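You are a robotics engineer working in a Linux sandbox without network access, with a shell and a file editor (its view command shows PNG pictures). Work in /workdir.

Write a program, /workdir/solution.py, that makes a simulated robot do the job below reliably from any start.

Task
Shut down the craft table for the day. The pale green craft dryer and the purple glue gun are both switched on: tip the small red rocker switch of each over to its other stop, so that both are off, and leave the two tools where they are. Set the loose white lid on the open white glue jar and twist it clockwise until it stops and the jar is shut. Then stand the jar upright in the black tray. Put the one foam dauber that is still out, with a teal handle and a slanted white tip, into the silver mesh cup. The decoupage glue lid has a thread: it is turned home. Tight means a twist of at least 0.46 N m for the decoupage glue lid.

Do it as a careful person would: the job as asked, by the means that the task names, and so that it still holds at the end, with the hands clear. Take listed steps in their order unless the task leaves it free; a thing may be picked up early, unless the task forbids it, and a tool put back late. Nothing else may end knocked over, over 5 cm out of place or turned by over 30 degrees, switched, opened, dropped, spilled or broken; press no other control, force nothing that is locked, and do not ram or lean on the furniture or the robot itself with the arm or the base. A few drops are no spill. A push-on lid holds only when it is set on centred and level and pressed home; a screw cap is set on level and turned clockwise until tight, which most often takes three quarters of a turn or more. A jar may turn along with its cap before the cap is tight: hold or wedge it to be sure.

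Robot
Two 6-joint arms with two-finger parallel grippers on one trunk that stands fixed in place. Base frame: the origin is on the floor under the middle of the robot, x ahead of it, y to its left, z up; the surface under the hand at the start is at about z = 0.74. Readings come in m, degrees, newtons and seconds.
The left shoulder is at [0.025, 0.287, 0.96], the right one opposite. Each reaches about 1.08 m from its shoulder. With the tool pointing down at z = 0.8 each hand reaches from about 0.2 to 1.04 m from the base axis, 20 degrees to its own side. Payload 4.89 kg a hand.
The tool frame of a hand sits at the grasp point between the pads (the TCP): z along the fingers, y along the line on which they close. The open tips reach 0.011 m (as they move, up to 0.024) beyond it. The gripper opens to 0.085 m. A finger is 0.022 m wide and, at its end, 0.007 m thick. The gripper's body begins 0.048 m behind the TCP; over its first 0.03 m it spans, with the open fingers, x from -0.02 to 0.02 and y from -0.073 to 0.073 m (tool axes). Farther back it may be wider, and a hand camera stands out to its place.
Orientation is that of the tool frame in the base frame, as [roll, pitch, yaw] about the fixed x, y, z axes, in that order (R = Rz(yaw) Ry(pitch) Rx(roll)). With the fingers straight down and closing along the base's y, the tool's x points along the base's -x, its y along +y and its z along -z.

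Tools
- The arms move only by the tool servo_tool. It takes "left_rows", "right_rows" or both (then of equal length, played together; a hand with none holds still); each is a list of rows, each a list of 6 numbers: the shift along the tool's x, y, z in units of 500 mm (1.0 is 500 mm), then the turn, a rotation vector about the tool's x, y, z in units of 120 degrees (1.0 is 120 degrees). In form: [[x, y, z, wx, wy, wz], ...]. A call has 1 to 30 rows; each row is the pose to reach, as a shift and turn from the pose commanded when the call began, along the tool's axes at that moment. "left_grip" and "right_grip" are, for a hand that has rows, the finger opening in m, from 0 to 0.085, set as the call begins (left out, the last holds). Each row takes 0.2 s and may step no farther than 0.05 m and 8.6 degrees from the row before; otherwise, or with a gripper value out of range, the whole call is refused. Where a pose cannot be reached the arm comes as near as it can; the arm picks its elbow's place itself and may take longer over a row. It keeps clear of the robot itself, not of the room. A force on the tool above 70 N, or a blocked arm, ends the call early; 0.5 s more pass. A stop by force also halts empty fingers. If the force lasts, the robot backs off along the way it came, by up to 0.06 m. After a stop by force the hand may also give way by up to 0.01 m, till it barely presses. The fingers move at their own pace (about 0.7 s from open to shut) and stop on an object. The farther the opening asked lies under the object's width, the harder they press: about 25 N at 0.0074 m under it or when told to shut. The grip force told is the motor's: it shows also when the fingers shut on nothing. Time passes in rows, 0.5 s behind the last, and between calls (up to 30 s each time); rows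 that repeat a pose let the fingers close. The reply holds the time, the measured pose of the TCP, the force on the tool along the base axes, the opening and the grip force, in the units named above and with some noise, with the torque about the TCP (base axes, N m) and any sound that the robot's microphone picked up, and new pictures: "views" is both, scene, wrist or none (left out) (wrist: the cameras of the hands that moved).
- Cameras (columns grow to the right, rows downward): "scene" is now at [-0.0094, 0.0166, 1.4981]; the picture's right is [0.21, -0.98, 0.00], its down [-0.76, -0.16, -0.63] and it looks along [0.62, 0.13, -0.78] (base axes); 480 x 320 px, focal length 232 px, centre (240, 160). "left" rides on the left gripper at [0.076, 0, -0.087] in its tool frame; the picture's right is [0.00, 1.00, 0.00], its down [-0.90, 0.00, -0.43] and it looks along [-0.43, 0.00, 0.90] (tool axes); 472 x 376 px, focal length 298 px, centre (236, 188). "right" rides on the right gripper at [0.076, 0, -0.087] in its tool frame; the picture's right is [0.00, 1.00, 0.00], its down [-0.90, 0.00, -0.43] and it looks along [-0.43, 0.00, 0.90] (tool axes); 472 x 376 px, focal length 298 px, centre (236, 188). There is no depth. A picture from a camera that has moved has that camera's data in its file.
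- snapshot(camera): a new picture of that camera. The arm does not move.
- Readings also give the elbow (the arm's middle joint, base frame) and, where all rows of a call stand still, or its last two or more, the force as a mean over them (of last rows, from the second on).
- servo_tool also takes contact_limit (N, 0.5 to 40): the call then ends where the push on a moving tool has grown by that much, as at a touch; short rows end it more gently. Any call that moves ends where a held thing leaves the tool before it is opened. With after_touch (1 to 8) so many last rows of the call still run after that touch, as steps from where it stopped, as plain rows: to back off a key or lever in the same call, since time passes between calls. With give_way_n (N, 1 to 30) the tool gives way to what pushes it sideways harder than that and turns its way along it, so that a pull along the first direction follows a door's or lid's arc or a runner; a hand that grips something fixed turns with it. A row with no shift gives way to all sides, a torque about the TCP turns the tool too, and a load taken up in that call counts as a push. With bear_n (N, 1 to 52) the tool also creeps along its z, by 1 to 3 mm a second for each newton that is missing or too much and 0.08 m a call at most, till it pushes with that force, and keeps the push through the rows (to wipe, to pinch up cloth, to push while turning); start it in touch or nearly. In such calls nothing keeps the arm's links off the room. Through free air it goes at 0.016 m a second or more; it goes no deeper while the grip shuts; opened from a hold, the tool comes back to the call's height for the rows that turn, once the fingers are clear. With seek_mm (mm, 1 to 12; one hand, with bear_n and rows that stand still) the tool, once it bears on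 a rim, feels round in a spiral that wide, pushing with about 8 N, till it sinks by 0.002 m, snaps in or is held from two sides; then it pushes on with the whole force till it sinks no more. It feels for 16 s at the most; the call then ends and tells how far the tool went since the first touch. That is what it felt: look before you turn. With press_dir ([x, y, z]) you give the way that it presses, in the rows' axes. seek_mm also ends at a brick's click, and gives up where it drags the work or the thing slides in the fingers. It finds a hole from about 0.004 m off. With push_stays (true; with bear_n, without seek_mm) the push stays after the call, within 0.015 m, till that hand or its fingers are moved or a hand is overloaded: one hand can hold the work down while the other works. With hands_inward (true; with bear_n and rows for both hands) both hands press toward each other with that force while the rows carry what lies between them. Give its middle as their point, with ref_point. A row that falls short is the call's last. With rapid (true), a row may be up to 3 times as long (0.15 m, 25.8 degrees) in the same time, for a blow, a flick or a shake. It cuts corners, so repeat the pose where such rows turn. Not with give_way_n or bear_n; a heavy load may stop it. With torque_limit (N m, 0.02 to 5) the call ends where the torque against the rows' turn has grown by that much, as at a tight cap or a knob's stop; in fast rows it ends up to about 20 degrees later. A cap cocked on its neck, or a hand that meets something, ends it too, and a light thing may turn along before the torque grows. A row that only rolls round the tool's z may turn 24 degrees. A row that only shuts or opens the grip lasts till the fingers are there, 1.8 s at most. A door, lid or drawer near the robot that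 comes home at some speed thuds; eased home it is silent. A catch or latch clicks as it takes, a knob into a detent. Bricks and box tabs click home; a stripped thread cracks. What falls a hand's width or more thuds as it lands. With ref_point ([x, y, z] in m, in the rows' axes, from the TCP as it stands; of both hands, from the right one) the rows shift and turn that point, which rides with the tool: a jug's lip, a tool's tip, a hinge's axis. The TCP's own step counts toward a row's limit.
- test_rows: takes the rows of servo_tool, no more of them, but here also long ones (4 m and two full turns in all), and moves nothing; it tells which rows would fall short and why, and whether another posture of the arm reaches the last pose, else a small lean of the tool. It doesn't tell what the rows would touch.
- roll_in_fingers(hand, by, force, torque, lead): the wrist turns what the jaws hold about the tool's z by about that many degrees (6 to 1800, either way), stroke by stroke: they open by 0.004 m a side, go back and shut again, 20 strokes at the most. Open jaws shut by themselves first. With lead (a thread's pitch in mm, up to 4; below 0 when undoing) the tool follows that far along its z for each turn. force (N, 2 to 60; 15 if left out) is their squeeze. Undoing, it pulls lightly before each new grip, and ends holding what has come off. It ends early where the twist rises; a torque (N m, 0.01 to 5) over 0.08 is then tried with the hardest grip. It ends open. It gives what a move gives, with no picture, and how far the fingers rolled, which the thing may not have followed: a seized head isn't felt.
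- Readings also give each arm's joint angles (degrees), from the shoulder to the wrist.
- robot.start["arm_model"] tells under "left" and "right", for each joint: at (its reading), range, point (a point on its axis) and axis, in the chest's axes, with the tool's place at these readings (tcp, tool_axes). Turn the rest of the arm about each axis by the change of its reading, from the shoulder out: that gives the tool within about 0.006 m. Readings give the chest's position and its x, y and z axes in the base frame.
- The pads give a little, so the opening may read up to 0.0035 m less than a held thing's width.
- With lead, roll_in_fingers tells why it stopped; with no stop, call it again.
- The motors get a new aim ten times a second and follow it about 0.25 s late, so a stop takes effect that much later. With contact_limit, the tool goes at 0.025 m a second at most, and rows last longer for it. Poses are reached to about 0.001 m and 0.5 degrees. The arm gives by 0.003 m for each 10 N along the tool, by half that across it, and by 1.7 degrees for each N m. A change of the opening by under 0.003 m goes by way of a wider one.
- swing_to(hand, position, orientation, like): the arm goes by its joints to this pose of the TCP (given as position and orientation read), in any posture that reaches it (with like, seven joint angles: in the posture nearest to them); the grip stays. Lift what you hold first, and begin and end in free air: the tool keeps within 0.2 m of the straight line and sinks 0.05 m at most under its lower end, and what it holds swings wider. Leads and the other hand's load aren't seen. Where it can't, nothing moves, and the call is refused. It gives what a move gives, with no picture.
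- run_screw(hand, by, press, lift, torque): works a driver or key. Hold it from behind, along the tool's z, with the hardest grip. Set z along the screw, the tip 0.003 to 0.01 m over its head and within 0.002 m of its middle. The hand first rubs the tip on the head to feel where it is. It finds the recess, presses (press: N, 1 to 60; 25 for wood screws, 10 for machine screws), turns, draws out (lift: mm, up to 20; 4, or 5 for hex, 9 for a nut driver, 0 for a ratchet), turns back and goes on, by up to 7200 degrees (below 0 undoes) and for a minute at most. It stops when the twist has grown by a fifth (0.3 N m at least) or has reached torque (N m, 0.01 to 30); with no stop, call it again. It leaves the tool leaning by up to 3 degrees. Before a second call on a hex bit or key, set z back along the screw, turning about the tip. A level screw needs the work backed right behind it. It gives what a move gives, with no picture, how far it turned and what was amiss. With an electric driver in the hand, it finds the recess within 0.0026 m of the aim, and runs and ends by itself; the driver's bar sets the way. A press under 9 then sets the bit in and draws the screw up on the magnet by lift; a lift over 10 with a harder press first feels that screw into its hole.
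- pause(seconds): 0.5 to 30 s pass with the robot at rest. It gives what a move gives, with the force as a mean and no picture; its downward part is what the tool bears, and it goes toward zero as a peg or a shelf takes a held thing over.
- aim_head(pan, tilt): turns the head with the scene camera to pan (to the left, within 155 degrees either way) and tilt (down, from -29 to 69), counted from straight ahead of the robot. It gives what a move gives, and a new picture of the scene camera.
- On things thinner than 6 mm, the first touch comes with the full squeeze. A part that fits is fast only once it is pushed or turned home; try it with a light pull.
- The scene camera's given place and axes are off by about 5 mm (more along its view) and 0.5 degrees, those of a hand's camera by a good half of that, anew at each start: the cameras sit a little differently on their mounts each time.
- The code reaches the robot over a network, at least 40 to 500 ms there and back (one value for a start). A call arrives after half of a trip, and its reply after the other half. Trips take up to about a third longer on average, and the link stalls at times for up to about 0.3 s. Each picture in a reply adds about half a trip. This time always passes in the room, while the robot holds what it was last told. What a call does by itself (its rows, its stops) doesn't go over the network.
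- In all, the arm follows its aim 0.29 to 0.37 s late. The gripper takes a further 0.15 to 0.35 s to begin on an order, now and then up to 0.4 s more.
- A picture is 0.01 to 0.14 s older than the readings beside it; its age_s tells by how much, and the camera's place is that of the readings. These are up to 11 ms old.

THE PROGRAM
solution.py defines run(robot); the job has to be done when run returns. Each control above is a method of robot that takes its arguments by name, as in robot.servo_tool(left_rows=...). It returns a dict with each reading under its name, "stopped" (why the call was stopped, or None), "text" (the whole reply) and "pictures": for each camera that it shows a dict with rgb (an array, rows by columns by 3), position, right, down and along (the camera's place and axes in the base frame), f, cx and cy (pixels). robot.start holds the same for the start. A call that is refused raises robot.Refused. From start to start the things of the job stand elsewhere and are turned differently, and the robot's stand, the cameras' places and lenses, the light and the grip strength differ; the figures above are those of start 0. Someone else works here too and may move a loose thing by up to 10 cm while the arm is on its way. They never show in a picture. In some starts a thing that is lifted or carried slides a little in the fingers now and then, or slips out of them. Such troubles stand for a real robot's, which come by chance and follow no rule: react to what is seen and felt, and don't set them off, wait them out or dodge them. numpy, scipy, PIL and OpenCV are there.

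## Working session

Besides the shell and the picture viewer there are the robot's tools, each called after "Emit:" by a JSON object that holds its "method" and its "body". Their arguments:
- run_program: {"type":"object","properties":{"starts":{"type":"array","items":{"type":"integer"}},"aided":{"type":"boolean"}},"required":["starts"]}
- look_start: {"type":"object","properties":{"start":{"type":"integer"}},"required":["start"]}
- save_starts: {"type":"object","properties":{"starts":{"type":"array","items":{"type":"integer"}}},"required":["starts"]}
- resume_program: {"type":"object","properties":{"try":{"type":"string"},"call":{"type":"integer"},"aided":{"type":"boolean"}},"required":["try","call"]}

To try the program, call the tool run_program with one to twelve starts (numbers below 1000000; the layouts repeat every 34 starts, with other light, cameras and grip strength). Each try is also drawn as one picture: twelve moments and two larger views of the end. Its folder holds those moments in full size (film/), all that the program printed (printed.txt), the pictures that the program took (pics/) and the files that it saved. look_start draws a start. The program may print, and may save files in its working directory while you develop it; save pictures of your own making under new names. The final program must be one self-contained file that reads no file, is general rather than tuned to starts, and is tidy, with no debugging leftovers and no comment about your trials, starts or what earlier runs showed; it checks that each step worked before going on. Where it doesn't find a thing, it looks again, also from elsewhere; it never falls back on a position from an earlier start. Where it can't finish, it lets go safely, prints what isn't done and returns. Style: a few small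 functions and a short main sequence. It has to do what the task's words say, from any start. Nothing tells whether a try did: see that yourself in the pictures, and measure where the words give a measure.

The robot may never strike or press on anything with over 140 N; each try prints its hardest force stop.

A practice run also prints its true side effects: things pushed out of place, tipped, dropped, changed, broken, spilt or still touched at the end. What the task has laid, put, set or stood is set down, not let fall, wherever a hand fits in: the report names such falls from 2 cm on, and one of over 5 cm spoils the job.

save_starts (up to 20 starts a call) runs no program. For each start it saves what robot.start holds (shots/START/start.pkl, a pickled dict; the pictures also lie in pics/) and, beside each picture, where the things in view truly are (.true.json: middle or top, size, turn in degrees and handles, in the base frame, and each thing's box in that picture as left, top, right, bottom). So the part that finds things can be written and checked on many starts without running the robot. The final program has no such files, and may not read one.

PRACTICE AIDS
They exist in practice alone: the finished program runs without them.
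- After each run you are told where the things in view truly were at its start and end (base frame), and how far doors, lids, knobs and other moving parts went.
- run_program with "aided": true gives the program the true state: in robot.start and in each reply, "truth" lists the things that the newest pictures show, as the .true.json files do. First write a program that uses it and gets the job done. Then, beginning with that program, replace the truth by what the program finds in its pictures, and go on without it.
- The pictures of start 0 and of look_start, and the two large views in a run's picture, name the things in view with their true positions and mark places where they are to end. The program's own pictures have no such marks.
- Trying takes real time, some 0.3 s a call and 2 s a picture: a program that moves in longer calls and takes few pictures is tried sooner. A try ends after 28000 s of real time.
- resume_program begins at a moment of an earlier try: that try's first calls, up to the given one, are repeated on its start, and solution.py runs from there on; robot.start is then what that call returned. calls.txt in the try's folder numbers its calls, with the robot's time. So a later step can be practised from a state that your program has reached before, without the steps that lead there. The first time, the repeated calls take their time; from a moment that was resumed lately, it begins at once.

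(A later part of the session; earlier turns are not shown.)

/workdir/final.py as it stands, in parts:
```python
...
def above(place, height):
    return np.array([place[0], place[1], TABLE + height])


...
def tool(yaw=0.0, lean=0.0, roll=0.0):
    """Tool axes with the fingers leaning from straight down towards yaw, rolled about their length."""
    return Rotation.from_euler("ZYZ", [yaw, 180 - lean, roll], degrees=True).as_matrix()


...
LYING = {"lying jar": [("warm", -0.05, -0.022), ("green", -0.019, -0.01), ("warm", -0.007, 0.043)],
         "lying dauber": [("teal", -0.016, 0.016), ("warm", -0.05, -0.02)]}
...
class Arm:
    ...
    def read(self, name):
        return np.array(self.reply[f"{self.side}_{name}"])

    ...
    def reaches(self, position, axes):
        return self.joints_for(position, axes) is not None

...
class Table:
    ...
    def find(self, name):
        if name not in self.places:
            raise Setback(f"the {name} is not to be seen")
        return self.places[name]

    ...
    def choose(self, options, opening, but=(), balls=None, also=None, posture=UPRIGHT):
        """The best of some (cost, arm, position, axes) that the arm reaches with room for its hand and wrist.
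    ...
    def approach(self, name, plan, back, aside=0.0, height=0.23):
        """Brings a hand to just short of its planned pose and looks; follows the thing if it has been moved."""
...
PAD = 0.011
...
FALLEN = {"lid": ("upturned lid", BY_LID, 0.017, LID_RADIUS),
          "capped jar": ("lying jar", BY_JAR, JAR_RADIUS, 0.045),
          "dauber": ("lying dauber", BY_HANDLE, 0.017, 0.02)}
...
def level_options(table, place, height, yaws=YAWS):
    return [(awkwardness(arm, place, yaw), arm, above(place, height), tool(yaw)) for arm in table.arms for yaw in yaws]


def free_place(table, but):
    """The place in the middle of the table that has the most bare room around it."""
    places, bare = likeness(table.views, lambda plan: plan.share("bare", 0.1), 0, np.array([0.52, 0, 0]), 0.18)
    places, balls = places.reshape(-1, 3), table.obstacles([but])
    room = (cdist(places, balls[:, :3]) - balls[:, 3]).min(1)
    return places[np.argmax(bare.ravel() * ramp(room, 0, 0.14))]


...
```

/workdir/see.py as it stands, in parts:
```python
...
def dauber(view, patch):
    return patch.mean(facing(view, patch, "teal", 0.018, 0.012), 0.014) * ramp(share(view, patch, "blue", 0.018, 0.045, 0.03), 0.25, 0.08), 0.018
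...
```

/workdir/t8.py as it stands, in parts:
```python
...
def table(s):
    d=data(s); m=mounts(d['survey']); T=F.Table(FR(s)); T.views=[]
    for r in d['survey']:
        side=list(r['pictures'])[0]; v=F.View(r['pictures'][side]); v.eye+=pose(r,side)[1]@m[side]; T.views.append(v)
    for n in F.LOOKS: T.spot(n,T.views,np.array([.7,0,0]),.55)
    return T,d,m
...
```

```bash
cd /workdir; cmp final.py solution.py && echo same; wc -l p1_see.py p2_arm.py p3_job.py final.py; cat mk.sh; cat p3_job.py
```

```text
same
   325 p1_see.py
   335 p2_arm.py
   412 p3_job.py
  1072 final.py
  2144 total
cd /workdir; cat p1_see.py p2_arm.py p3_job.py > final.py; cat final.py dev.py > solution.py


# ---------------------------------------------------------------- the steps

# The twist in N m at which the lid is left, well over the 0.46 that counts as tight.
TIGHT = 0.7
# Heights of the tool in its holds, and how far beyond it the middle of the shut pads lies.
SEATED, ON_LID, ON_JAR, ON_FOAM, BESIDE_JAR = 0.112, 0.0245, 0.074, 0.078, 0.054
PAD = 0.011
YAWS = range(-90, 91, 15)
# name: (its name when fallen, how it is held, height of the held point before and after a quarter turn)
FALLEN = {"lid": ("upturned lid", BY_LID, 0.017, LID_RADIUS),
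          "capped jar": ("lying jar", BY_JAR, JAR_RADIUS, 0.045),
          "dauber": ("lying dauber", BY_HANDLE, 0.017, 0.02)}


def awkwardness(arm, place, yaw, lean=0, roll=0):
    """A cost that favours the nearer arm and a plain, upright hand."""
    return -20 * arm.sign * place[1] + 0.02 * abs(yaw) + 0.15 * lean + 0.02 * abs(roll)


def press_position(rocker, yaw, axes):
    """Where the tool is when its lowest fingertip corner is just over the raised end of a rocker."""
    corners = grid([-0.01, 0.01], [-0.007, 0.007], [0.024]) @ axes.T
    weight = np.exp(-corners[:, 2] / 0.001 + corners[:, 2].min() / 0.001)
    return rocker + 0.008 * heading(yaw) + 0.008 * UP - weight @ corners / weight.sum()


def lamp_lit(view, name, rocker, yaw):
    """Whether the tool's lamp glows, orange or green."""
    lamp = TOOLS[name]["lamp"] * np.exp(1j * np.radians(yaw))
    return view.sample("lamp", rocker + level(lamp + np.outer(np.linspace(0.001, 0.004, 7), TURNS))).mean() > 0.15


def plan_press(table, rocker, rear):
    """A pose that tips a rocker with the shut fingers, clear of the tool's body."""
    options = []
    for yaw, lean, roll in grid(range(-100, 101, 10), range(12, 61, 8), range(-165, 181, 15)):
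        axes = tool(yaw, lean, roll)
        position = press_position(rocker, rear, axes)
        options += [(awkwardness(arm, rocker, yaw, lean, roll), arm, position, axes) for arm in table.arms]
    return table.choose(options, 0.0, also=lambda arm, at, axes: arm.reaches(at - 0.13 * axes[:, 2], axes))


def switch_off(table, name):
    """Presses the raised end of a tool's rocker and makes sure that its lamp has gone out."""
    arm, axes, view = table.approach(name, lambda rocker: plan_press(table, rocker, table.yaws[name]), 0.13)
    lookout, yaw = arm.position, table.yaws[name]
    rocker = fit_rocker(view, table.find(name), yaw, TOOLS[name]["top"])
    position = press_position(rocker, yaw, axes)
    arm.grip(0.0)
    arm.move(position - 0.09 * axes[:, 2], axes)
    arm.settle(position, axes)
    touched = arm.move(position - 0.016 * UP, touch=4)
    clicked = "click" in arm.reply["text"]
    arm.move(position, axes)
    arm.move(lookout, axes)
    if lamp_lit(arm.look(), name, rocker, yaw):
        raise Setback("its lamp is still lit")
    if not (clicked or touched and table.setbacks):
        raise Setback("its rocker did not click")
    arm.park()


def level_options(table, place, height, yaws=YAWS):
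    return [(awkwardness(arm, place, yaw), arm, above(place, height), tool(yaw)) for arm in table.arms for yaw in yaws]


def free_place(table, but):
    """The place in the middle of the table that has the most bare room around it."""
    places, bare = likeness(table.views, lambda plan: plan.share("bare", 0.1), 0, np.array([0.52, 0, 0]), 0.18)
    places, balls = places.reshape(-1, 3), table.obstacles([but])
    room = (cdist(places, balls[:, :3]) - balls[:, 3]).min(1)
    return places[np.argmax(bare.ravel() * ramp(room, 0, 0.14))]


def carry(arm, start, axes, end, end_axes, hold):
    """Takes a thing by a point on its axis and sets that point down elsewhere, turning it with the hand."""
    arm.take(start - PAD * axes[:, 2], axes, hold)
    height = start[2] - TABLE + (0.07 if apart(start, end) < 0.04 else 0.15)
    end = end - PAD * end_axes[:, 2]
    arm.travel(end + SLIDE * UP, end_axes, height=height)
    if not arm.move(end - 0.012 * UP, touch=3):
        raise Setback("it met no table")
    arm.grip(hold.opening)


def move_to_middle(table, name, height, hold):
    """Stands an upright thing on a free place that both hands can reach."""
    spot = free_place(table, name)
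    arm, axes, _ = table.approach(name, lambda place: table.choose(
        level_options(table, place, height), hold.opening, but=[name]), 0.1, 0.06 * (name == "dauber"))
    arm.move(above(table.find(name), height + 0.06), axes)
    carry(arm, above(table.find(name), height - PAD), axes, above(spot, height - PAD), axes, hold)
    table.survey()


def stand_up(table, name):
    """Takes a fallen thing to a free place and tips it upright there; an upturned lid needs two quarter turns."""
    fallen, hold, low, high = FALLEN[name]
    spot = free_place(table, name)
    arm, axes, _ = table.approach(fallen, lambda place: table.choose(
        level_options(table, place, low + PAD, [table.yaws[fallen]] if fallen in LYING else YAWS), hold.opening,
        but=[name], also=lambda arm, position, axes: arm.reaches(above(position, 0.2), axes)), 0.11, -0.02)
    options = [(0.01 * abs(yaw), arm, above(spot, 0.024), tool(yaw + 180, 55, 180)) for yaw in range(-75, 76, 15)]
    _, _, tipped = table.choose(options, OPEN, but=[name])
    yaw = bearing(-tipped[:, 2])
    axes = tool(table.yaws[fallen]) if fallen in LYING else axes
    carry(arm, above(table.find(fallen), low), axes, above(spot, low), tool(yaw), hold)
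    carry(arm, above(spot, low), tool(yaw, 35), above(spot, high), tipped, hold)
    if name == "lid":
        carry(arm, above(spot, high) - 0.018 * heading(yaw), tool(yaw, 35), above(spot, low), tipped, hold)
    arm.grip(OPEN)
    arm.move(above(arm.position, 0.15))
    table.survey()


def seat_lid(arm, mouth, axes):
    """Lowers the lid onto the jar's mouth, feeling round it if it lands on the rim."""
    for offset in [0, 1, -1, 1j, -1j, 1 + 1j, -1 - 1j, 1 - 1j, -1 + 1j, 2, -2, 2j, -2j]:
        aim = mouth + 0.0016 * (offset.real * axes[:, 0] + offset.imag * axes[:, 1])
        arm.settle(above(aim, SEATED + 0.013), axes)
        if arm.move(above(aim, SEATED - 0.006), touch=3) and arm.position[2] < TABLE + SEATED + 0.005:
            return
        arm.move(above(aim, SEATED + 0.018), axes)
    raise Setback("the lid does not go on")


def set_lid(table):
    """Sets the lid on the jar, unless it is there already."""
    if "capped jar" in table.places and "open jar" not in table.places:
        return
    if "upturned lid" in table.places:
        stand_up(table, "lid")
    jar = table.find("open jar")
    arm, axes, view = table.approach("lid", lambda lid: table.choose(
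        level_options(table, lid, ON_LID), 0.07, also=lambda arm, _, axes: arm.reaches(above(jar, 0.23), axes)), 0.09)
    lid = fit_circle(view, table.find("lid"))
    arm.take(above(lid, ON_LID), axes, BY_LID)
    offset = (arm.position - lid) * [1, 1, 0]
    _, _, view = table.approach("open jar", lambda jar: (arm, above(jar, SEATED), axes), 0.04, -0.04, 0.15)
    mouth = fit_circle(view, table.find("open jar"), MOUTH_RADIUS, light=False)
    arm.move(above(mouth, SEATED + 0.03), axes)
    seat_lid(arm, mouth + offset, axes)
    arm.grip(0.07)
    arm.move(above(mouth, 0.21), axes, grip=OPEN)
    table.places["capped jar"] = table.places.pop("open jar")
    if not table.recheck("capped jar", arm.look()):
        raise Setback("the lid does not sit on the jar")
    del table.places["lid"]


def twist_home(arm, lid, yaw):
    """Turns the lid clockwise, stroke by stroke, until it resists with the twist that makes it tight."""
    for stroke in range(8):
        arm.settle(above(lid, SEATED - min(stroke, 3) * 0.001), tool(yaw + 55), grip=0.064)
        slack = arm.read("ft_torque")[2]
        arm.grip(0.0)
        if abs(arm.width - 2 * LID_RADIUS) > 0.004:
            raise Setback("the fingers did not get hold of the lid")
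        turned, twist, most = 0, 0, 0
        while turned < 105:
            step = np.clip((TIGHT - twist) / 0.035, 3, 110 - turned)
            arm.servo(np.array([[0, 0, 0, 0, 0, step / 120]] * 2), bear_n=4)
            turned, twist = turned + step, arm.read("ft_torque")[2] - slack
            most = max(most, twist)
            if twist >= TIGHT:
                return
        if most >= 0.85 * TIGHT:
            return
        arm.grip(0.064)
        arm.move(arm.aim, tool(yaw + 55))
    raise Setback("the lid keeps turning")


def plan_hold(table, jar):
    """A pose that holds the jar from the side and leaves the other hand free to turn the lid."""
    def turner_fits(holder, position, axes):
        yaw, turner = bearing(axes[:, 2]), table.other(holder)
        return (all(turner.reaches(above(position, h), tool(yaw + a)) for h, a in grid([SEATED, 0.23], [-58, 58]))
                and holder.joints_for(position - 0.09 * axes[:, 2], axes, FLIPPED) is not None)

    options = [(0.05 * abs(yaw + 45 * arm.sign), arm, above(jar, BESIDE_JAR), tool(yaw, 78, 180))
               for arm in table.arms for yaw in range(-90, 91, 10)]
    return table.choose(options, OPEN, but=["capped jar"], also=turner_fits, posture=FLIPPED)


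def look_at_lid(table, arm):
    """The exact middle of the lid on the jar under a hand."""
    view = arm.look()
    if not table.recheck("capped jar", view):
        raise Setback("the jar is not where it should be")
    return fit_circle(view, table.find("capped jar"))


def tighten_lid(table):
    """Holds the jar with one hand and twists the lid tight with the other."""
    set_lid(table)
    jar = table.find("capped jar")
    holder, position, axes = plan_hold(table, jar)
    turner, yaw, short = table.other(holder), bearing(axes[:, 2]), position - 0.09 * axes[:, 2]
    table.clear_hands()
    holder.swing(short + 0.23 * UP, axes, FLIPPED)
    holder.move(short + 0.08 * UP, axes)
    holder.settle(short, axes)
    turner.travel(above(jar, 0.21), tool(yaw), height=0.3)
    holder.settle(above(look_at_lid(table, turner), BESIDE_JAR) + 0.003 * axes[:, 2], axes)
    holder.grip(0.0)
    if abs(holder.width - 2 * JAR_RADIUS) > 0.005:
        raise Setback("the fingers did not get hold of the jar")
    lid = look_at_lid(table, turner)
    turner.move(above(lid, 0.17), tool(yaw + 55))
    twist_home(turner, lid, yaw)
    table.clear_hands()


def check_tray(view, earlier, tray, yaw):
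    """Makes sure that the tray's edges, as far as a jar over it leaves them in sight, are where they were."""
    outline, outward = (level(a * np.exp(1j * np.radians(yaw))) for a in rectangle(TRAY_SIZE))
    sides = tray + outline + np.multiply.outer([-0.012, 0.012], outward)
    now, before = (np.subtract(*v.sample("black", sides)) for v in (view, earlier))
    if np.average(now, weights=before.clip(0.01) * (outline @ view.axes[1] < -0.02)) < 0.6:
        raise Setback("the tray is not where it was")


def at_tray(table, place):
    return likeness(table.views, lambda plan: plan.share("black", 0.045, 0.03), 0.005, place, 0.004)[1].max() > 0.2


def fetch_jar(table, arm, tray):
    """Takes the jar and carries it over the tray, no higher than the things on the way call for.

    It goes in short legs. A grip that has narrowed means that the jar has slid down to its lid and has to go higher."""
    _, axes, view = table.approach("capped jar", lambda jar: table.choose(
        [option for option in level_options(table, jar, ON_JAR) if option[1] is arm], 0.08, but=["capped jar"]), 0.13)
    jar = fit_circle(view, table.find("capped jar"))
    arm.take(above(jar, ON_JAR), axes, BY_JAR)
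    way = np.linspace(above(jar, 0.06), above(tray, 0.06), 2 + int(apart(jar, tray) / 0.03))
    balls = table.obstacles(but=["capped jar"])
    height = planned = ON_JAR + (0.045 if (cdist(way, balls[:, :3]) - balls[:, 3]).min() > 0.055 else 0.135)
    for place in way:
        arm.move(above(place, height), axes)
        if height == planned and arm.width < arm.load[0] - 0.002:
            height += SLIDE
            arm.move(above(place, height), axes)
    return axes


def stow_jar(table):
    """Stands the shut jar in the middle of the tray."""
    if table.setbacks and "capped jar" not in table.places and "open jar" not in table.places:
        stand_up(table, "capped jar")
    if table.setbacks and at_tray(table, table.find("capped jar")):
        move_to_middle(table, "capped jar", ON_JAR, BY_JAR)
    jar = table.find("capped jar")
    arm, _, tray_view = table.approach("tray", lambda tray: table.choose(
        level_options(table, tray, ON_JAR), 0.075, but=["capped jar"],
        also=lambda arm, _, axes: arm.reaches(above(jar, 0.23), axes)), 0.17)
    tray, yaw = fit_tray(tray_view, table.find("tray"))
    axes = fetch_jar(table, arm, tray)
    check_tray(arm.look(), tray_view, tray, yaw)
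    if not arm.move(above(tray, ON_JAR - 0.01), axes, touch=3):
        raise Setback("the jar met no floor")
    arm.grip(0.08)
    arm.move(above(tray, 0.24), axes)
    view = arm.look()
    table.places["capped jar"] = tray
    if not table.recheck("capped jar", view):
        raise Setback("the jar does not stand in the tray")
    check_tray(view, tray_view, tray, yaw)
    arm.park()


def look_into_cup(table, arm):
    """A close view of the cup. For a far one the hand leans and rolls over, which brings the camera above it."""
    _, axes, view = table.approach("cup", lambda cup: (arm, arm.over(cup, tool(0, 5), 0.23), tool(0, 5)), 0.0)
    cup, lookout, rolled = table.find("cup"), arm.position, tool(0, 30, 140)
    if apart(lookout, cup) > 0.035:
        arm.move(arm.over(cup, rolled, 0.23), rolled)
        view = arm.look()
        arm.move(lookout, axes)
        table.recheck("cup", view)
    return view


def tips_in_cup(views, cup):
    """The tops of the round daubers that are already in the cup."""
    heights = np.arange(0.068, 0.1, 0.005)
    maps = [likeness(views, like_tip, height, cup, 0.028) for height in heights]
    places = maps[0][0] + heights[:, None, None, None] * UP
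    score = ndimage.gaussian_filter(np.array([score for _, score in maps]), (0, 1, 1))
    tips = []
    while score.max() > 0.45 and len(tips) < 2:
        tips.append(places[np.unravel_index(score.argmax(), score.shape)])
        score *= apart(places, tips[-1]) > 0.026
    return tips


def headings(axes):
    """The same tool axes, swung round the vertical in steps."""
    return [Rotation.from_euler("z", angle, degrees=True).as_matrix() @ axes for angle in range(-135, 136, 15)]


def plan_drop(table, arm, cup, tips):
    """A pose that stands the dauber in the cup's free place with the fingers clear of the tips there.

    Also gives the way from the dauber's foot to the tool, in tool axes."""
    away = sum((cup - tip for tip in tips), np.zeros(3)) * [1, 1, 0]
    away /= np.linalg.norm(away) + 1e-6
    spot = above(cup + 0.02 * away, 0.004)
    rim = np.c_[above(cup, CUP_HEIGHT - 0.005) + (CUP_RADIUS + 0.012) * level(TURNS), np.full(len(TURNS), 0.008)]
    balls = np.vstack([rim] + [rod(above(tip, 0.03), tip - 0.004 * UP, DAUBER_RADIUS) for tip in tips])
    options = []
    for yaw, lean, askew, aside, short in grid([-25, 0, 25], range(0, 41, 10), range(-12, 13, 6),
                                               [0, 0.004], [0, 0.008, 0.016]):
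        across = (bearing(away) + askew + 90) % 180 - 90
        axes = tool(yaw, lean, yaw - across)
        position = spot + aside * away + (ON_FOAM + short) * UP - 0.015 * axes[:, 2]
        options.append((awkwardness(arm, cup, yaw, lean) + 700 * short, arm, position, axes))

    def gets_there(arm, position, axes):
        fetch = above(table.find("dauber"), 0.23)
        return arm.reaches(position + 0.125 * UP, axes) and any(arm.reaches(fetch, turned) for turned in headings(axes))
    _, position, axes = table.choose(options, 0.03, but=["cup", "dauber"], balls=balls, also=gets_there)
    return position, axes, np.r_[(position - spot)[:2], ON_FOAM - 0.015 * axes[2, 2]] @ axes


def fetch_dauber(table, arm, drop_axes, offset):
    """Takes the dauber by its foam tip, with the hand leaning as it will over the cup."""
    def looks_and_lifts(arm, position, axes):
        return all(arm.reaches(position + shift, axes) for shift in (axes @ [0.06, 0, -0.065], 0.12 * UP))

    _, axes, _ = table.approach("dauber", lambda dauber: table.choose(
        [(abs(axes - tool()).sum(), arm, above(dauber, 0) + axes @ offset, axes) for axes in headings(drop_axes)],
        0.06, but=["dauber"], also=looks_and_lifts), 0.065, 0.06)
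    position = above(table.find("dauber"), 0) + axes @ offset
    arm.move(position - 0.05 * axes[:, 2], axes)
    arm.take(position, axes, BY_FOAM)


def lower_into_cup(arm, drop, axes):
    """Lowers the dauber to the cup's floor and lets go; shutting the fingers above it shows that it stayed."""
    arm.move(drop + 0.11 * UP, axes)
    arm.move(drop, axes, touch=2.5)
    if arm.position[2] > drop[2] + 0.012:
        raise Setback("the dauber does not go into the cup")
    for _ in range(3):
        arm.grip(0.034)
        arm.move(drop + 0.04 * UP, axes, touch=10)
        arm.grip(0.0)
        if arm.width < 0.002:
            break
        arm.move(drop, axes, touch=2.5)
    arm.move(drop + 0.125 * UP, axes)


def stow_dauber(table):
    """Stands the dauber in the cup, beside those that are there."""
    if table.setbacks and "lying dauber" in table.places:
        stand_up(table, "dauber")
    arm = table.arms[int(table.find("cup")[1] < 0)]
    if not arm.reaches(above(table.find("dauber"), 0.25), tool(-45 * arm.sign, 10)):
        move_to_middle(table, "dauber", ON_FOAM + 0.01, BY_FOAM)
    view = look_into_cup(table, arm)
    cup = table.find("cup")
    drop, axes, offset = plan_drop(table, arm, cup, tips_in_cup(3 * [view] + table.views, cup))
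    fetch_dauber(table, arm, axes, offset)
    arm.travel(drop + 0.125 * UP, axes, height=0.24)
    if not table.recheck("cup", arm.look()):
        raise Setback("the cup has been moved")
    lower_into_cup(arm, drop, axes)
    if table.spot("dauber", [arm.look()], cup, 0.14) > 0.3:
        raise Setback("the dauber is not in the cup")
    arm.park()


def find_all(table):
    for name in ("dryer", "gun", "lid", "open jar", "tray", "cup", "dauber"):
        table.find(name)


def attempt(table, step, tries=6):
    """Takes a step, and after each setback lets go, looks afresh and takes it again."""
    for table.setbacks in range(tries):
        try:
            if not table.views:
                table.survey()
            step(table)
            return True
        except (Setback, table.arms[0].robot.Refused) as reason:
            print("Setback:", reason)
            table.views = []
    return False


def run(robot):
    table = Table(robot)
    attempt(table, find_all, tries=2)
    chores = [[("switch off the craft dryer", lambda table: switch_off(table, "dryer"))],
              [("switch off the glue gun", lambda table: switch_off(table, "gun"))],
              [("set the lid on the jar", set_lid), ("twist the lid tight", tighten_lid),
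               ("stand the jar in the tray", stow_jar)],
              [("put the dauber into the cup", stow_dauber)]]
    for steps in chores:
        while steps and attempt(table, steps[0][1]):
            steps.pop(0)
    try:
        table.clear_hands()
    except (Setback, robot.Refused) as reason:
        print("The hands could not go home:", reason)
    left = [name for steps in chores for name, _ in steps]
    print("Not done: " + "; ".join(left) if left else "All done.")
```

```bash
cd /workdir; cat p2_arm.py
```

```text
# ---------------------------------------------------------------- moving

# Joint angles of the usual posture, and of the one with the wrist turned over for a hold from the side.
UPRIGHT = np.array([0.0, 10, 0, 85, 90, 90, 0])
FLIPPED = np.array([0.0, 10, 0, 130, 40, -90, 0])
OPEN = 0.085
# How far a thing can slide down in the fingers and still be held; it is set down by touch from that high.
SLIDE = 0.05
Hold = namedtuple("Hold", "opening width squeeze")
BY_LID, BY_JAR = Hold(0.07, 2 * LID_RADIUS, 0.0), Hold(0.08, 2 * JAR_RADIUS, 0.0)
BY_HANDLE, BY_FOAM = Hold(0.055, 2 * DAUBER_RADIUS, 0.0), Hold(0.06, 0.014, 0.012)


def hand_points(opening):
    """Points throughout the fingers, knuckles, camera and wrist, in tool axes."""
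    tip, gap = np.interp(opening, [0, 0.05, OPEN], [0.024, 0.021, 0.011]), opening / 2
    knuckle = np.interp(opening, [0, OPEN], [0.062, 0.075])
    boxes = [(-0.011, 0.011, gap, gap + 0.007, tip - 0.006, tip),
             (-0.011, 0.011, gap, gap + 0.013, tip - 0.04, tip - 0.006),
             (-0.014, 0.014, gap, gap + 0.033, tip - 0.055, tip - 0.046),
             (-0.007, 0.007, gap, knuckle, -0.09, -0.062),
             (-0.02, 0.02, 0.005, 0.042, -0.09, -0.048),
             (0.065, 0.1, 0.013, 0.013, -0.117, -0.08),
             (-0.055, -0.03, 0.018, 0.018, -0.125, -0.08)]
    half = np.vstack([grid(*[np.linspace(a, b, int((b - a) / 0.012) + 2) for a, b in np.reshape(box, (3, 2))])
                      for box in boxes])
    wrist = 0.04 * level(TURNS[::3]) - np.arange(0.09, 0.2, 0.015)[:, None, None] * UP
    return np.unique(np.vstack([half, half * [1, -1, 1], *wrist]), axis=0)


class Arm:
    """One arm with its gripper and camera."""

    def __init__(self, robot, side):
        self.robot, self.side, self.sign = robot, side, 1 if side == "left" else -1
        self.model = {key: np.array(value) for key, value in robot.start["arm_model"][side].items()}
        self.chest = np.array(robot.start["chest position"])
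        self.home = np.array([0.36, self.sign * 0.42, 1.1])
        self.mount = None
        self.load = None
        self.note(robot.start, np.zeros(3))

    def note(self, reply, aim):
        """Takes in a reply. The aim, from which the next rows count, is eased towards the measured place."""
        self.reply = reply
        self.position = self.read("position")
        self.aim = aim + (self.position - aim) * ramp(np.linalg.norm(self.position - aim), 0.0005, 0.003)
        self.axes = Rotation.from_euler("xyz", self.read("orientation"), degrees=True).as_matrix()
        self.width = float(self.read("gripper_width"))
        return reply["stopped"]

    def read(self, name):
        return np.array(self.reply[f"{self.side}_{name}"])

    def kinematics(self, joints):
        """The tool's place and axes, and a point on and the direction of every joint's axis."""
        turn, shift, points, hinges = np.eye(3), self.chest, [], []
        for axis, point, angle in zip(self.model["axis"], self.model["point"], np.radians(joints - self.model["at"])):
            points.append(turn @ point + shift)
            hinges.append(turn @ axis)
            turn = turn @ cv2.Rodrigues(axis * angle)[0]
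            shift = points[-1] - turn @ point
        return turn @ self.model["tcp"] + shift, turn @ self.model["tool_axes"].T, np.array(points), np.array(hinges)

    def joints_for(self, position, axes, joints=UPRIGHT):
        """Joint angles for a pose, in the posture of the given ones and clear of the stops; None if out of reach."""
        low, high = self.model["range"].T
        spare = np.minimum(10, (high - low) / 2)
        for _ in range(30):
            at, facing, points, hinges = self.kinematics(joints)
            error = np.r_[position - at, 0.3 * Rotation.from_matrix(axes @ facing.T).as_rotvec()]
            if np.linalg.norm(error) < 0.0005:
                return joints
            jacobian = np.vstack([np.cross(hinges, at - points).T, 0.3 * hinges.T])
            step = np.degrees(jacobian.T @ np.linalg.solve(jacobian @ jacobian.T + 1e-4 * np.eye(6), error))
            joints = np.clip(joints + step * min(1, 25 / abs(step).max()), low + spare, high - spare)
        return None

    def reaches(self, position, axes):
        return self.joints_for(position, axes) is not None

    def servo(self, rows, grip=None, **options):
        if grip is not None:
            options[self.side + "_grip"] = grip
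        aim = self.aim + self.axes @ rows[-1][:3] * 0.5
        return self.note(self.robot.servo_tool(**{self.side + "_rows": np.array(rows).tolist()}, **options), aim)

    def move(self, position, axes=None, touch=None, **options):
        """Goes straight to a pose. With a touch force it stops at a touch, and returns whether it did."""
        axes = self.axes if axes is None else axes
        if touch:
            options["contact_limit"] = touch
        for _ in range(4):
            shift = self.axes.T @ (position - self.aim)
            turn = Rotation.from_matrix(self.axes.T @ axes).as_rotvec(degrees=True)
            count = min(29, 1 + int(max(np.linalg.norm(shift) / (0.004 if touch else 0.035), np.linalg.norm(turn) / 8)))
            rows = [np.r_[shift / 0.5, turn / 120] * min(k / count, 1) for k in range(1, count + 2)]
            stopped = self.servo(rows, **options)
            if self.load and (self.read("finger_force") < 1 or self.width < self.load[0] - 0.008):
                self.load = None
                raise Setback("it slipped out of the fingers")
            if stopped and "left the tool" in stopped and not self.load:
                continue
            if stopped and not touch:
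                raise Setback(stopped)
            if stopped or np.linalg.norm(position - self.position) < 0.015:
                return bool(stopped)
        raise Setback(f"the {self.side} arm fell short")

    def settle(self, position, axes, **options):
        """Goes to a pose gently and corrects what error is left."""
        for _ in range(3):
            if self.move(position, axes, touch=5, **options):
                raise Setback("something is in the hand's way")
            if np.linalg.norm(position - self.position) < 0.001 and abs(axes - self.axes).max() < 0.012:
                break

    def over(self, place, axes, height):
        """The point above a place, drawn in towards the trunk as far as the arm needs to reach it."""
        points = [above(place * share, height) for share in np.arange(1, 0.85, -0.015)]
        return next((point for point in points if self.reaches(point, axes)), points[0])

    def travel(self, position, axes, grip=None, height=0.23):
        """Goes up, across over everything on the table, and down."""
        height = max(height, position[2] - TABLE)
        if self.position[2] < TABLE + height - 0.02:
            self.move(self.over(self.position, self.axes, min(height, 0.23)))
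        if np.trace(self.axes.T @ axes) < 0.5:
            self.move(above((self.position + position) / 2 * [0.85, 1, 1], height + 0.03), tool())
        self.move(self.over(position, axes, height), axes, grip=grip)
        if np.linalg.norm(position - self.position) > 0.005:
            self.move(position, axes)

    def swing(self, position, axes, posture):
        joints = self.joints_for(position, axes, posture)
        angles = Rotation.from_matrix(axes).as_euler("xyz", degrees=True).tolist()
        if joints is None or self.note(self.robot.swing_to(
                hand=self.side, position=position.tolist(), orientation=angles, like=joints.tolist()), position):
            raise Setback(f"the {self.side} arm cannot turn its wrist over")

    def grip(self, width):
        self.load = None
        self.servo(np.zeros((4, 6)), grip=width)

    def take(self, position, axes, hold):
        """Goes to a thing, closes on it and remembers where it was taken from."""
        self.settle(position, axes, grip=hold.opening)
        self.grip(hold.squeeze)
        if abs(self.width - hold.width) > 0.007 or self.read("finger_force") < 1.5:
            raise Setback("the fingers did not get hold of it")
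        self.load = self.width, self.position, self.axes

    def look(self):
        self.servo(np.zeros((1, 6)), views="wrist")
        view = View(self.reply["pictures"][self.side])
        if self.mount is not None:
            view.eye += self.mount @ view.axes
        return view

    def park(self):
        """Puts back what the hand still carries, lets go and goes home."""
        if self.load:
            _, position, axes = self.load
            self.travel(position + SLIDE * UP, axes)
            self.move(position - 0.003 * UP, touch=3)
        if np.linalg.norm(self.position - self.home) < 0.01:
            return
        if self.read("finger_force") > 1 and self.width > 0.005:
            self.grip(min(self.width + 0.025, OPEN))
        if self.read("joint angles")[5] < 0:
            if self.position[2] < TABLE + 0.1:
                self.move(self.position - 0.08 * self.axes[:, 2])
            self.move(above(self.position, 0.3))
            self.swing(self.home, tool(), UPRIGHT)
        elif self.position[2] < TABLE + 0.1 and self.axes[2, 2] > -0.8:
            self.move(self.position - 0.1 * self.axes[:, 2])
        self.travel(self.home, tool(), grip=OPEN)


# ---------------------------------------------------------------- the table

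# x, y to the arm's own side, lean: where each camera looks from in a survey
STATIONS = [(0.35, 0.33, 15), (0.40, 0.22, -15), (0.35, 0.11, 5), (0.54, 0.13, -10),
            (0.62, 0.32, -10), (0.76, 0.12, -5), (0.86, 0.30, 5)]
# Per tool, from its rocker: the nose (colour, height, distance), the rocker's face (upward), the lamp (rearward
# + 1j * sideways) and the rods that make up its body (rearward and height of both ends, radius).
TOOLS = {
    "dryer": dict(nose=("black", 0.045, 0.06), top=0.0005, lamp=-0.0207 + 0.002j,
                  rods=[(-0.09, 0.028, 0.09, 0.028, 0.027)]),
    "gun": dict(nose=("orange", 0.066, 0.16), top=0.0028, lamp=-0.0035 - 0.019j,
                rods=[(-0.037, 0.106, -0.14, 0.07, 0.019), (-0.02, 0.113, 0.028, 0.133, 0.004),
                      (-0.034, 0.015, -0.05, 0.09, 0.013)]),
}
# name: (radius, height) of the row of balls that stands for it
STANDING = {"open jar": (0.03, 0.085), "capped jar": (0.03, 0.085), "dauber": (0.02, 0.088), "cup": (0.05, 0.075)}


def rod(a, b, radius):
    """A row of balls (x, y, z, radius)."""
    count = 2 + int(np.linalg.norm(b - a) / radius * 1.5)
    return np.c_[np.linspace(a, b, count), np.full(count, radius)]


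class Table:
    """What is known about the things on the table, and how the hands get at them."""

    def __init__(self, robot):
        self.arms = [Arm(robot, "left"), Arm(robot, "right")]
        self.views, self.places, self.yaws = [], {}, {}
        self.setbacks, self.chance = 0, np.random.default_rng(0)

    def other(self, arm):
        return self.arms[self.arms[0] is arm]

    def clear_hands(self):
        for arm in sorted(self.arms, key=lambda arm: -arm.position[2]):
            arm.park()

    def survey(self):
        """Looks the whole table over, after each setback from other places."""
        self.clear_hands()
        self.views, self.places = [], {}
        offset = 0.05 * heading(135 * self.setbacks) * (self.setbacks > 0)
        for arm in self.arms:
            views = []
            for x, y, lean in STATIONS:
                arm.travel(np.array([x, arm.sign * y, 1.08]) + offset, tool(0, lean), grip=OPEN)
                views.append(arm.look())
            if arm.mount is None:
                arm.mount = views[-1].axes @ arm.axes @ mount_error(views, arm.position, arm.axes)
                for view in views:
                    view.eye += arm.mount @ view.axes
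            self.views += views
            arm.park()
        scores = {name: self.spot(name, self.views, np.array([0.7, 0, 0]), 0.55) for name in LOOKS}
        self.places.pop(min(["open jar", "capped jar"], key=scores.get), None)

    def spot(self, name, views, middle, reach):
        """Notes where the views show a thing, or that they don't, and returns its likeness.

        A fainter likeness will do at the very place where the thing is expected."""
        like, height, least = LOOKS[name]
        places, score = likeness(views, like, height, middle, reach)
        score *= places[..., 0] > 0.25
        if name in self.places:
            off = apart(places, self.places[name])
            if score.max() < least or (score * (off < 0.012)).max() > 0.6 * score.max():
                score, least = score * (off < 0.04), 0.4 * least
        for other in MISTAKEN.get(name, []):
            if other in self.places:
                score *= apart(places, self.places[other]) > 0.06
        self.places.pop(name, None)
        place = peak(places, score, least)
        if place is not None and name in TOOLS:
            colour, raised, distance = TOOLS[name]["nose"]
            places, share = likeness(views + self.views, lambda plan: plan.share(colour, 0.012), raised, place, 0.2)
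            nose = peak(places, share * (abs(apart(places, place) - distance) < 0.025), 0.1)
            if nose is None:
                return 0.0
            self.yaws[name] = bearing(place - nose)
        if place is not None and name in LYING:
            place, self.yaws[name] = fit_lying(views + self.views, LYING[name], above(place, height), height)
        if place is not None:
            self.places[name] = above(place, height)
        return score.max()

    def find(self, name):
        if name not in self.places:
            raise Setback(f"the {name} is not to be seen")
        return self.places[name]

    def recheck(self, name, view):
        """Finds a thing afresh in a close view; tells whether it is still where it was thought to be."""
        before = self.find(name)
        self.spot(name, [view], before, 0.14)
        return apart(self.find(name), before) < 0.012

    def obstacles(self, but=()):
        balls = [np.zeros((1, 4))]
        for name, place in self.places.items():
            if name in STANDING and name not in but:
                radius, top = STANDING[name]
                balls.append(rod(above(place, 0.01), above(place, top), radius))
            for u, h, v, k, radius in TOOLS[name]["rods"] if name in TOOLS else []:
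                rear = heading(self.yaws[name])
                balls.append(rod(above(place + u * rear, h), above(place + v * rear, k), radius))
        return np.vstack(balls)

    def crowding(self, points, balls):
        """A cost for points near known things, or low down where no view showed bare table behind them."""
        room = (cdist(points, balls[:, :3]) - balls[:, 3]).min()
        if room < 0.003:
            return np.inf
        low = points[points[:, 2] < TABLE + 0.13][None]
        unseen = np.sum(np.max([view.sample("bare", low) for view in self.views], 0) < 0.5) if low.size else 0
        return 1000 * max(0.016 - room, 0) + 0.1 * unseen

    def choose(self, options, opening, but=(), balls=None, also=None, posture=UPRIGHT):
        """The best of some (cost, arm, position, axes) that the arm reaches with room for its hand and wrist.

        After setbacks chance has a say, so that the same thing isn't tried again and again."""
        balls = self.obstacles(but) if balls is None else np.vstack([self.obstacles(but), balls])
        shape = hand_points(opening)
        rated = []
        for cost, arm, position, axes in options:
            points = position + shape @ axes.T
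            if points[shape[:, 2] < -0.04, 2].min() > TABLE + 0.013:
                cost += self.crowding(points, balls) + self.chance.uniform(0, self.setbacks)
                rated.append((cost, arm, position, axes))
        least, best = np.inf, None
        for cost, *pose in sorted(rated, key=lambda option: option[0]):
            if cost >= least:
                break
            joints = pose[0].joints_for(*pose[1:], posture)
            if joints is not None and (also is None or also(*pose)):
                links = pose[0].kinematics(joints)[2][3:]
                cost += self.crowding(np.linspace(links[:-1], links[1:], 20).reshape(-1, 3) - 0.055 * UP, balls)
                if cost < least:
                    least, best = cost, pose
        if best is None:
            raise Setback("no hand can get there")
        return best

    def approach(self, name, plan, back, aside=0.0, height=0.23):
        """Brings a hand to just short of its planned pose and looks; follows the thing if it has been moved."""
        for _ in range(4):
            arm, position, axes = plan(self.find(name))
            self.other(arm).park()
            arm.travel(position + axes @ [aside, 0, -back], axes, height=height)
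            view = arm.look()
            if self.recheck(name, view):
                return arm, axes, view
        raise Setback(f"the {name} does not stay in one place")
```

```bash
cd /workdir; cp final.py final_before_askew.py; python3 - <<'EOF'
s=open('p3_job.py').read()
old=s[s.index("def stand_up(table, name):"):s.index("    options = [(0.01 * abs(yaw), arm, above(spot, 0.024)")]
new='''def plan_rescue(table, name, place):
    """A pose over a fallen thing. Where the wrist cannot line up with a lying one, the jaws pull it straight."""
    fallen, hold, low, _ = FALLEN[name]
    options = level_options(table, place, low + PAD)
    if fallen in LYING:
        options = [(cost + abs(askew), *pose) for askew in (0, -20, 20)
                   for cost, *pose in level_options(table, place, low + PAD, [table.yaws[fallen] + askew])]
    return table.choose(options, hold.opening, but=[name], also=lambda arm, at, axes: arm.reaches(above(at, 0.2), axes))


def stand_up(table, name):
    """Takes a fallen thing to a free place and tips it upright there; an upturned lid needs two quarter turns."""
    fallen, hold, low, high = FALLEN[name]
    spot = free_place(table, name)
    arm, axes, _ = table.approach(fallen, lambda place: plan_rescue(table, name, place), 0.11, -0.02)
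'''
s=s.replace(old,new)
old2="    axes = tool(table.yaws[fallen]) if fallen in LYING else axes\n"
new2="""    if fallen in LYING and abs(axes - tool(table.yaws[fallen])).max() < 0.15:
        axes = tool(table.yaws[fallen])
"""
assert old2 in s
s=s.replace(old2,new2)
old3='''    arm = table.arms[int(table.find("cup")[1] < 0)]
    if not arm.reaches(above(table.find("dauber"), 0.25), tool(-45 * arm.sign, 10)):
'''
new3='''    arm, dauber = table.arms[int(table.find("cup")[1] < 0)], table.find("dauber")
    far_across = arm.sign * dauber[1] < -0.25
    if table.setbacks and far_across or not arm.reaches(above(dauber, 0.25), tool(-45 * arm.sign, 10)):
'''
assert old3 in s
s=s.replace(old3,new3)
open('p3_job.py','w').write(s)
EOF
sh mk.sh; awk 'length>120{print FILENAME": "FNR}' final.py; python3 -m pyflakes final.py 2>&1 | head; cat dev.py; cat d2.py; cat lg.sh; ls -d */ | head -30; ls tries 2>/dev/null | tail -20
```

```text
python3.13: No module named pyflakes
# ---- dev logging (not part of the final program)
import time as _time
_LOG = open('log.txt', 'w')
np.set_printoptions(precision=4, suppress=True, linewidth=200)
def _log(*a): print(*a, file=_LOG, flush=True)
_n = [0]
_note = Arm.note
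def _note2(self, reply, aim):
    r = _note(self, reply, aim)
    if reply['time'] > 0 and reply is not self.robot.start:
        _n[0] += 1
        import sys
        f = sys._getframe(1); names = []
        while f and f.f_code.co_name not in ('attempt', 'run', 'safe'):
            names.append(f.f_code.co_name); f = f.f_back
        heard = [l for l in reply['text'].split('\n') if 'heard' in l]
        _log(_n[0], self.side[0], '<'.join(n for n in names if n not in ('servo', '<lambda>', '_look2', '_move2')), self.position, 'F', self.read('force'), 'Tz', self.read('ft_torque')[2], 'w', self.width, self.read('finger_force'), *heard, (r or '')[:150])
    return r
Arm.note = _note2
_choose = Table.choose
def _choose2(self, *a, **k):
    t = _time.process_time(); b = _choose(self, *a, **k); z = b[2][:, 2]
    e = Rotation.from_matrix(b[2]).as_euler('ZYZ', degrees=True) if z[2] > -.999 else [bearing(-b[2][:, 0]), 180, 0]
    _log('# choose', b[0].side, b[1], 'yaw/lean/roll', round(e[0]), round(180 - e[1]), round(e[2]), 'cpu', round(_time.process_time() - t, 1)); return b
Table.choose = _choose2
_spot = Table.spot
def _spot2(self, name, *a):
    r = _spot(self, name, *a); _log('# spot', name, self.places.get(name), round(self.yaws.get(name, 0)) or '', 'score', round(float(r), 2)); return r
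Table.spot = _spot2
_sc = [0]; _peak = peak
def peak(places, score, least):
    if least != 0.1: _sc[0] = float(score.max())
    return _peak(places, score, least)
_fit = fit_outline
def fit_outline(*a, **k):
    r = _fit(*a, **k); _log('# fit', a[1], r[0], round(r[1], 1), 'moved', (r[0] - a[2])[:2] * 1000); return r
_print = print
def print(*a, **k):
    if 'file' not in k: _print('# PRINT', *a, file=_LOG, flush=True)
    _print(*a, **k)
import warnings; warnings.filterwarnings('ignore', 'Gimbal')
_fr = fit_rocker
def fit_rocker(*a):
    r = _fr(*a); _log('# fit rocker', r); return r


# ---- practice only: lets each carried thing fall once
_move = Arm.move; _done = set(); _rng = []
def _move2(self, position, axes=None, touch=None, **o):
    import sys
    r = _move(self, position, axes, touch, **o)
    f = sys._getframe(1); names = []
    while f: names.append(f.f_code.co_name); f = f.f_back
    step = next((n for n in names if n in ('stand_up', 'park', 'set_lid', 'stow_jar', 'stow_dauber')), None)
    if self.load and step in ('set_lid', 'stow_jar', 'stow_dauber') and step not in _done:
        _done.add(step)
        if not _rng: _rng.append(np.random.default_rng(int(self.robot.start['left_position'][0] * 1e4)))
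        g = _rng[0]; a = self.axes; w = self.width
        tilt = {'set_lid': g.uniform(25, 50), 'stow_jar': 35, 'stow_dauber': g.uniform(0, 15)}[step] * g.choice([-1, 1])
        _move(self, self.position, Rotation.from_rotvec(np.radians(tilt) * a[:, 1]).as_matrix() @ a)
        _log('# SABOTAGE', step, tilt)
        self.servo(np.zeros((4, 6)), grip=OPEN); self.servo(np.array([[0, 0, -.04 * k, 0, 0, 0] for k in (1, 2, 3)])); self.servo(np.zeros((4, 6)), grip=0.0)
        return _move(self, self.position, a)
    return r
Arm.move = _move2
# usage: lg.sh run_dir [from] [to]
grep -v "survey" /workdir/runs/$1/log.txt | awk -v a=${2:-0} -v b=${3:-9999} '$1!="#"{n=$1} n>=a&&n<=b' | sed 's/  */ /g; s/stopped in row//; s/the force on the tool changed.*/TOUCH/; s/\b0\././g; s/<switch_off//; s/<tighten_lid//; s/<stow_[a-z]*//; s/<set_lid//' | cut -c1-${4:-170}
__pycache__/
pics/
runs/
shots/
start0/
v/
```

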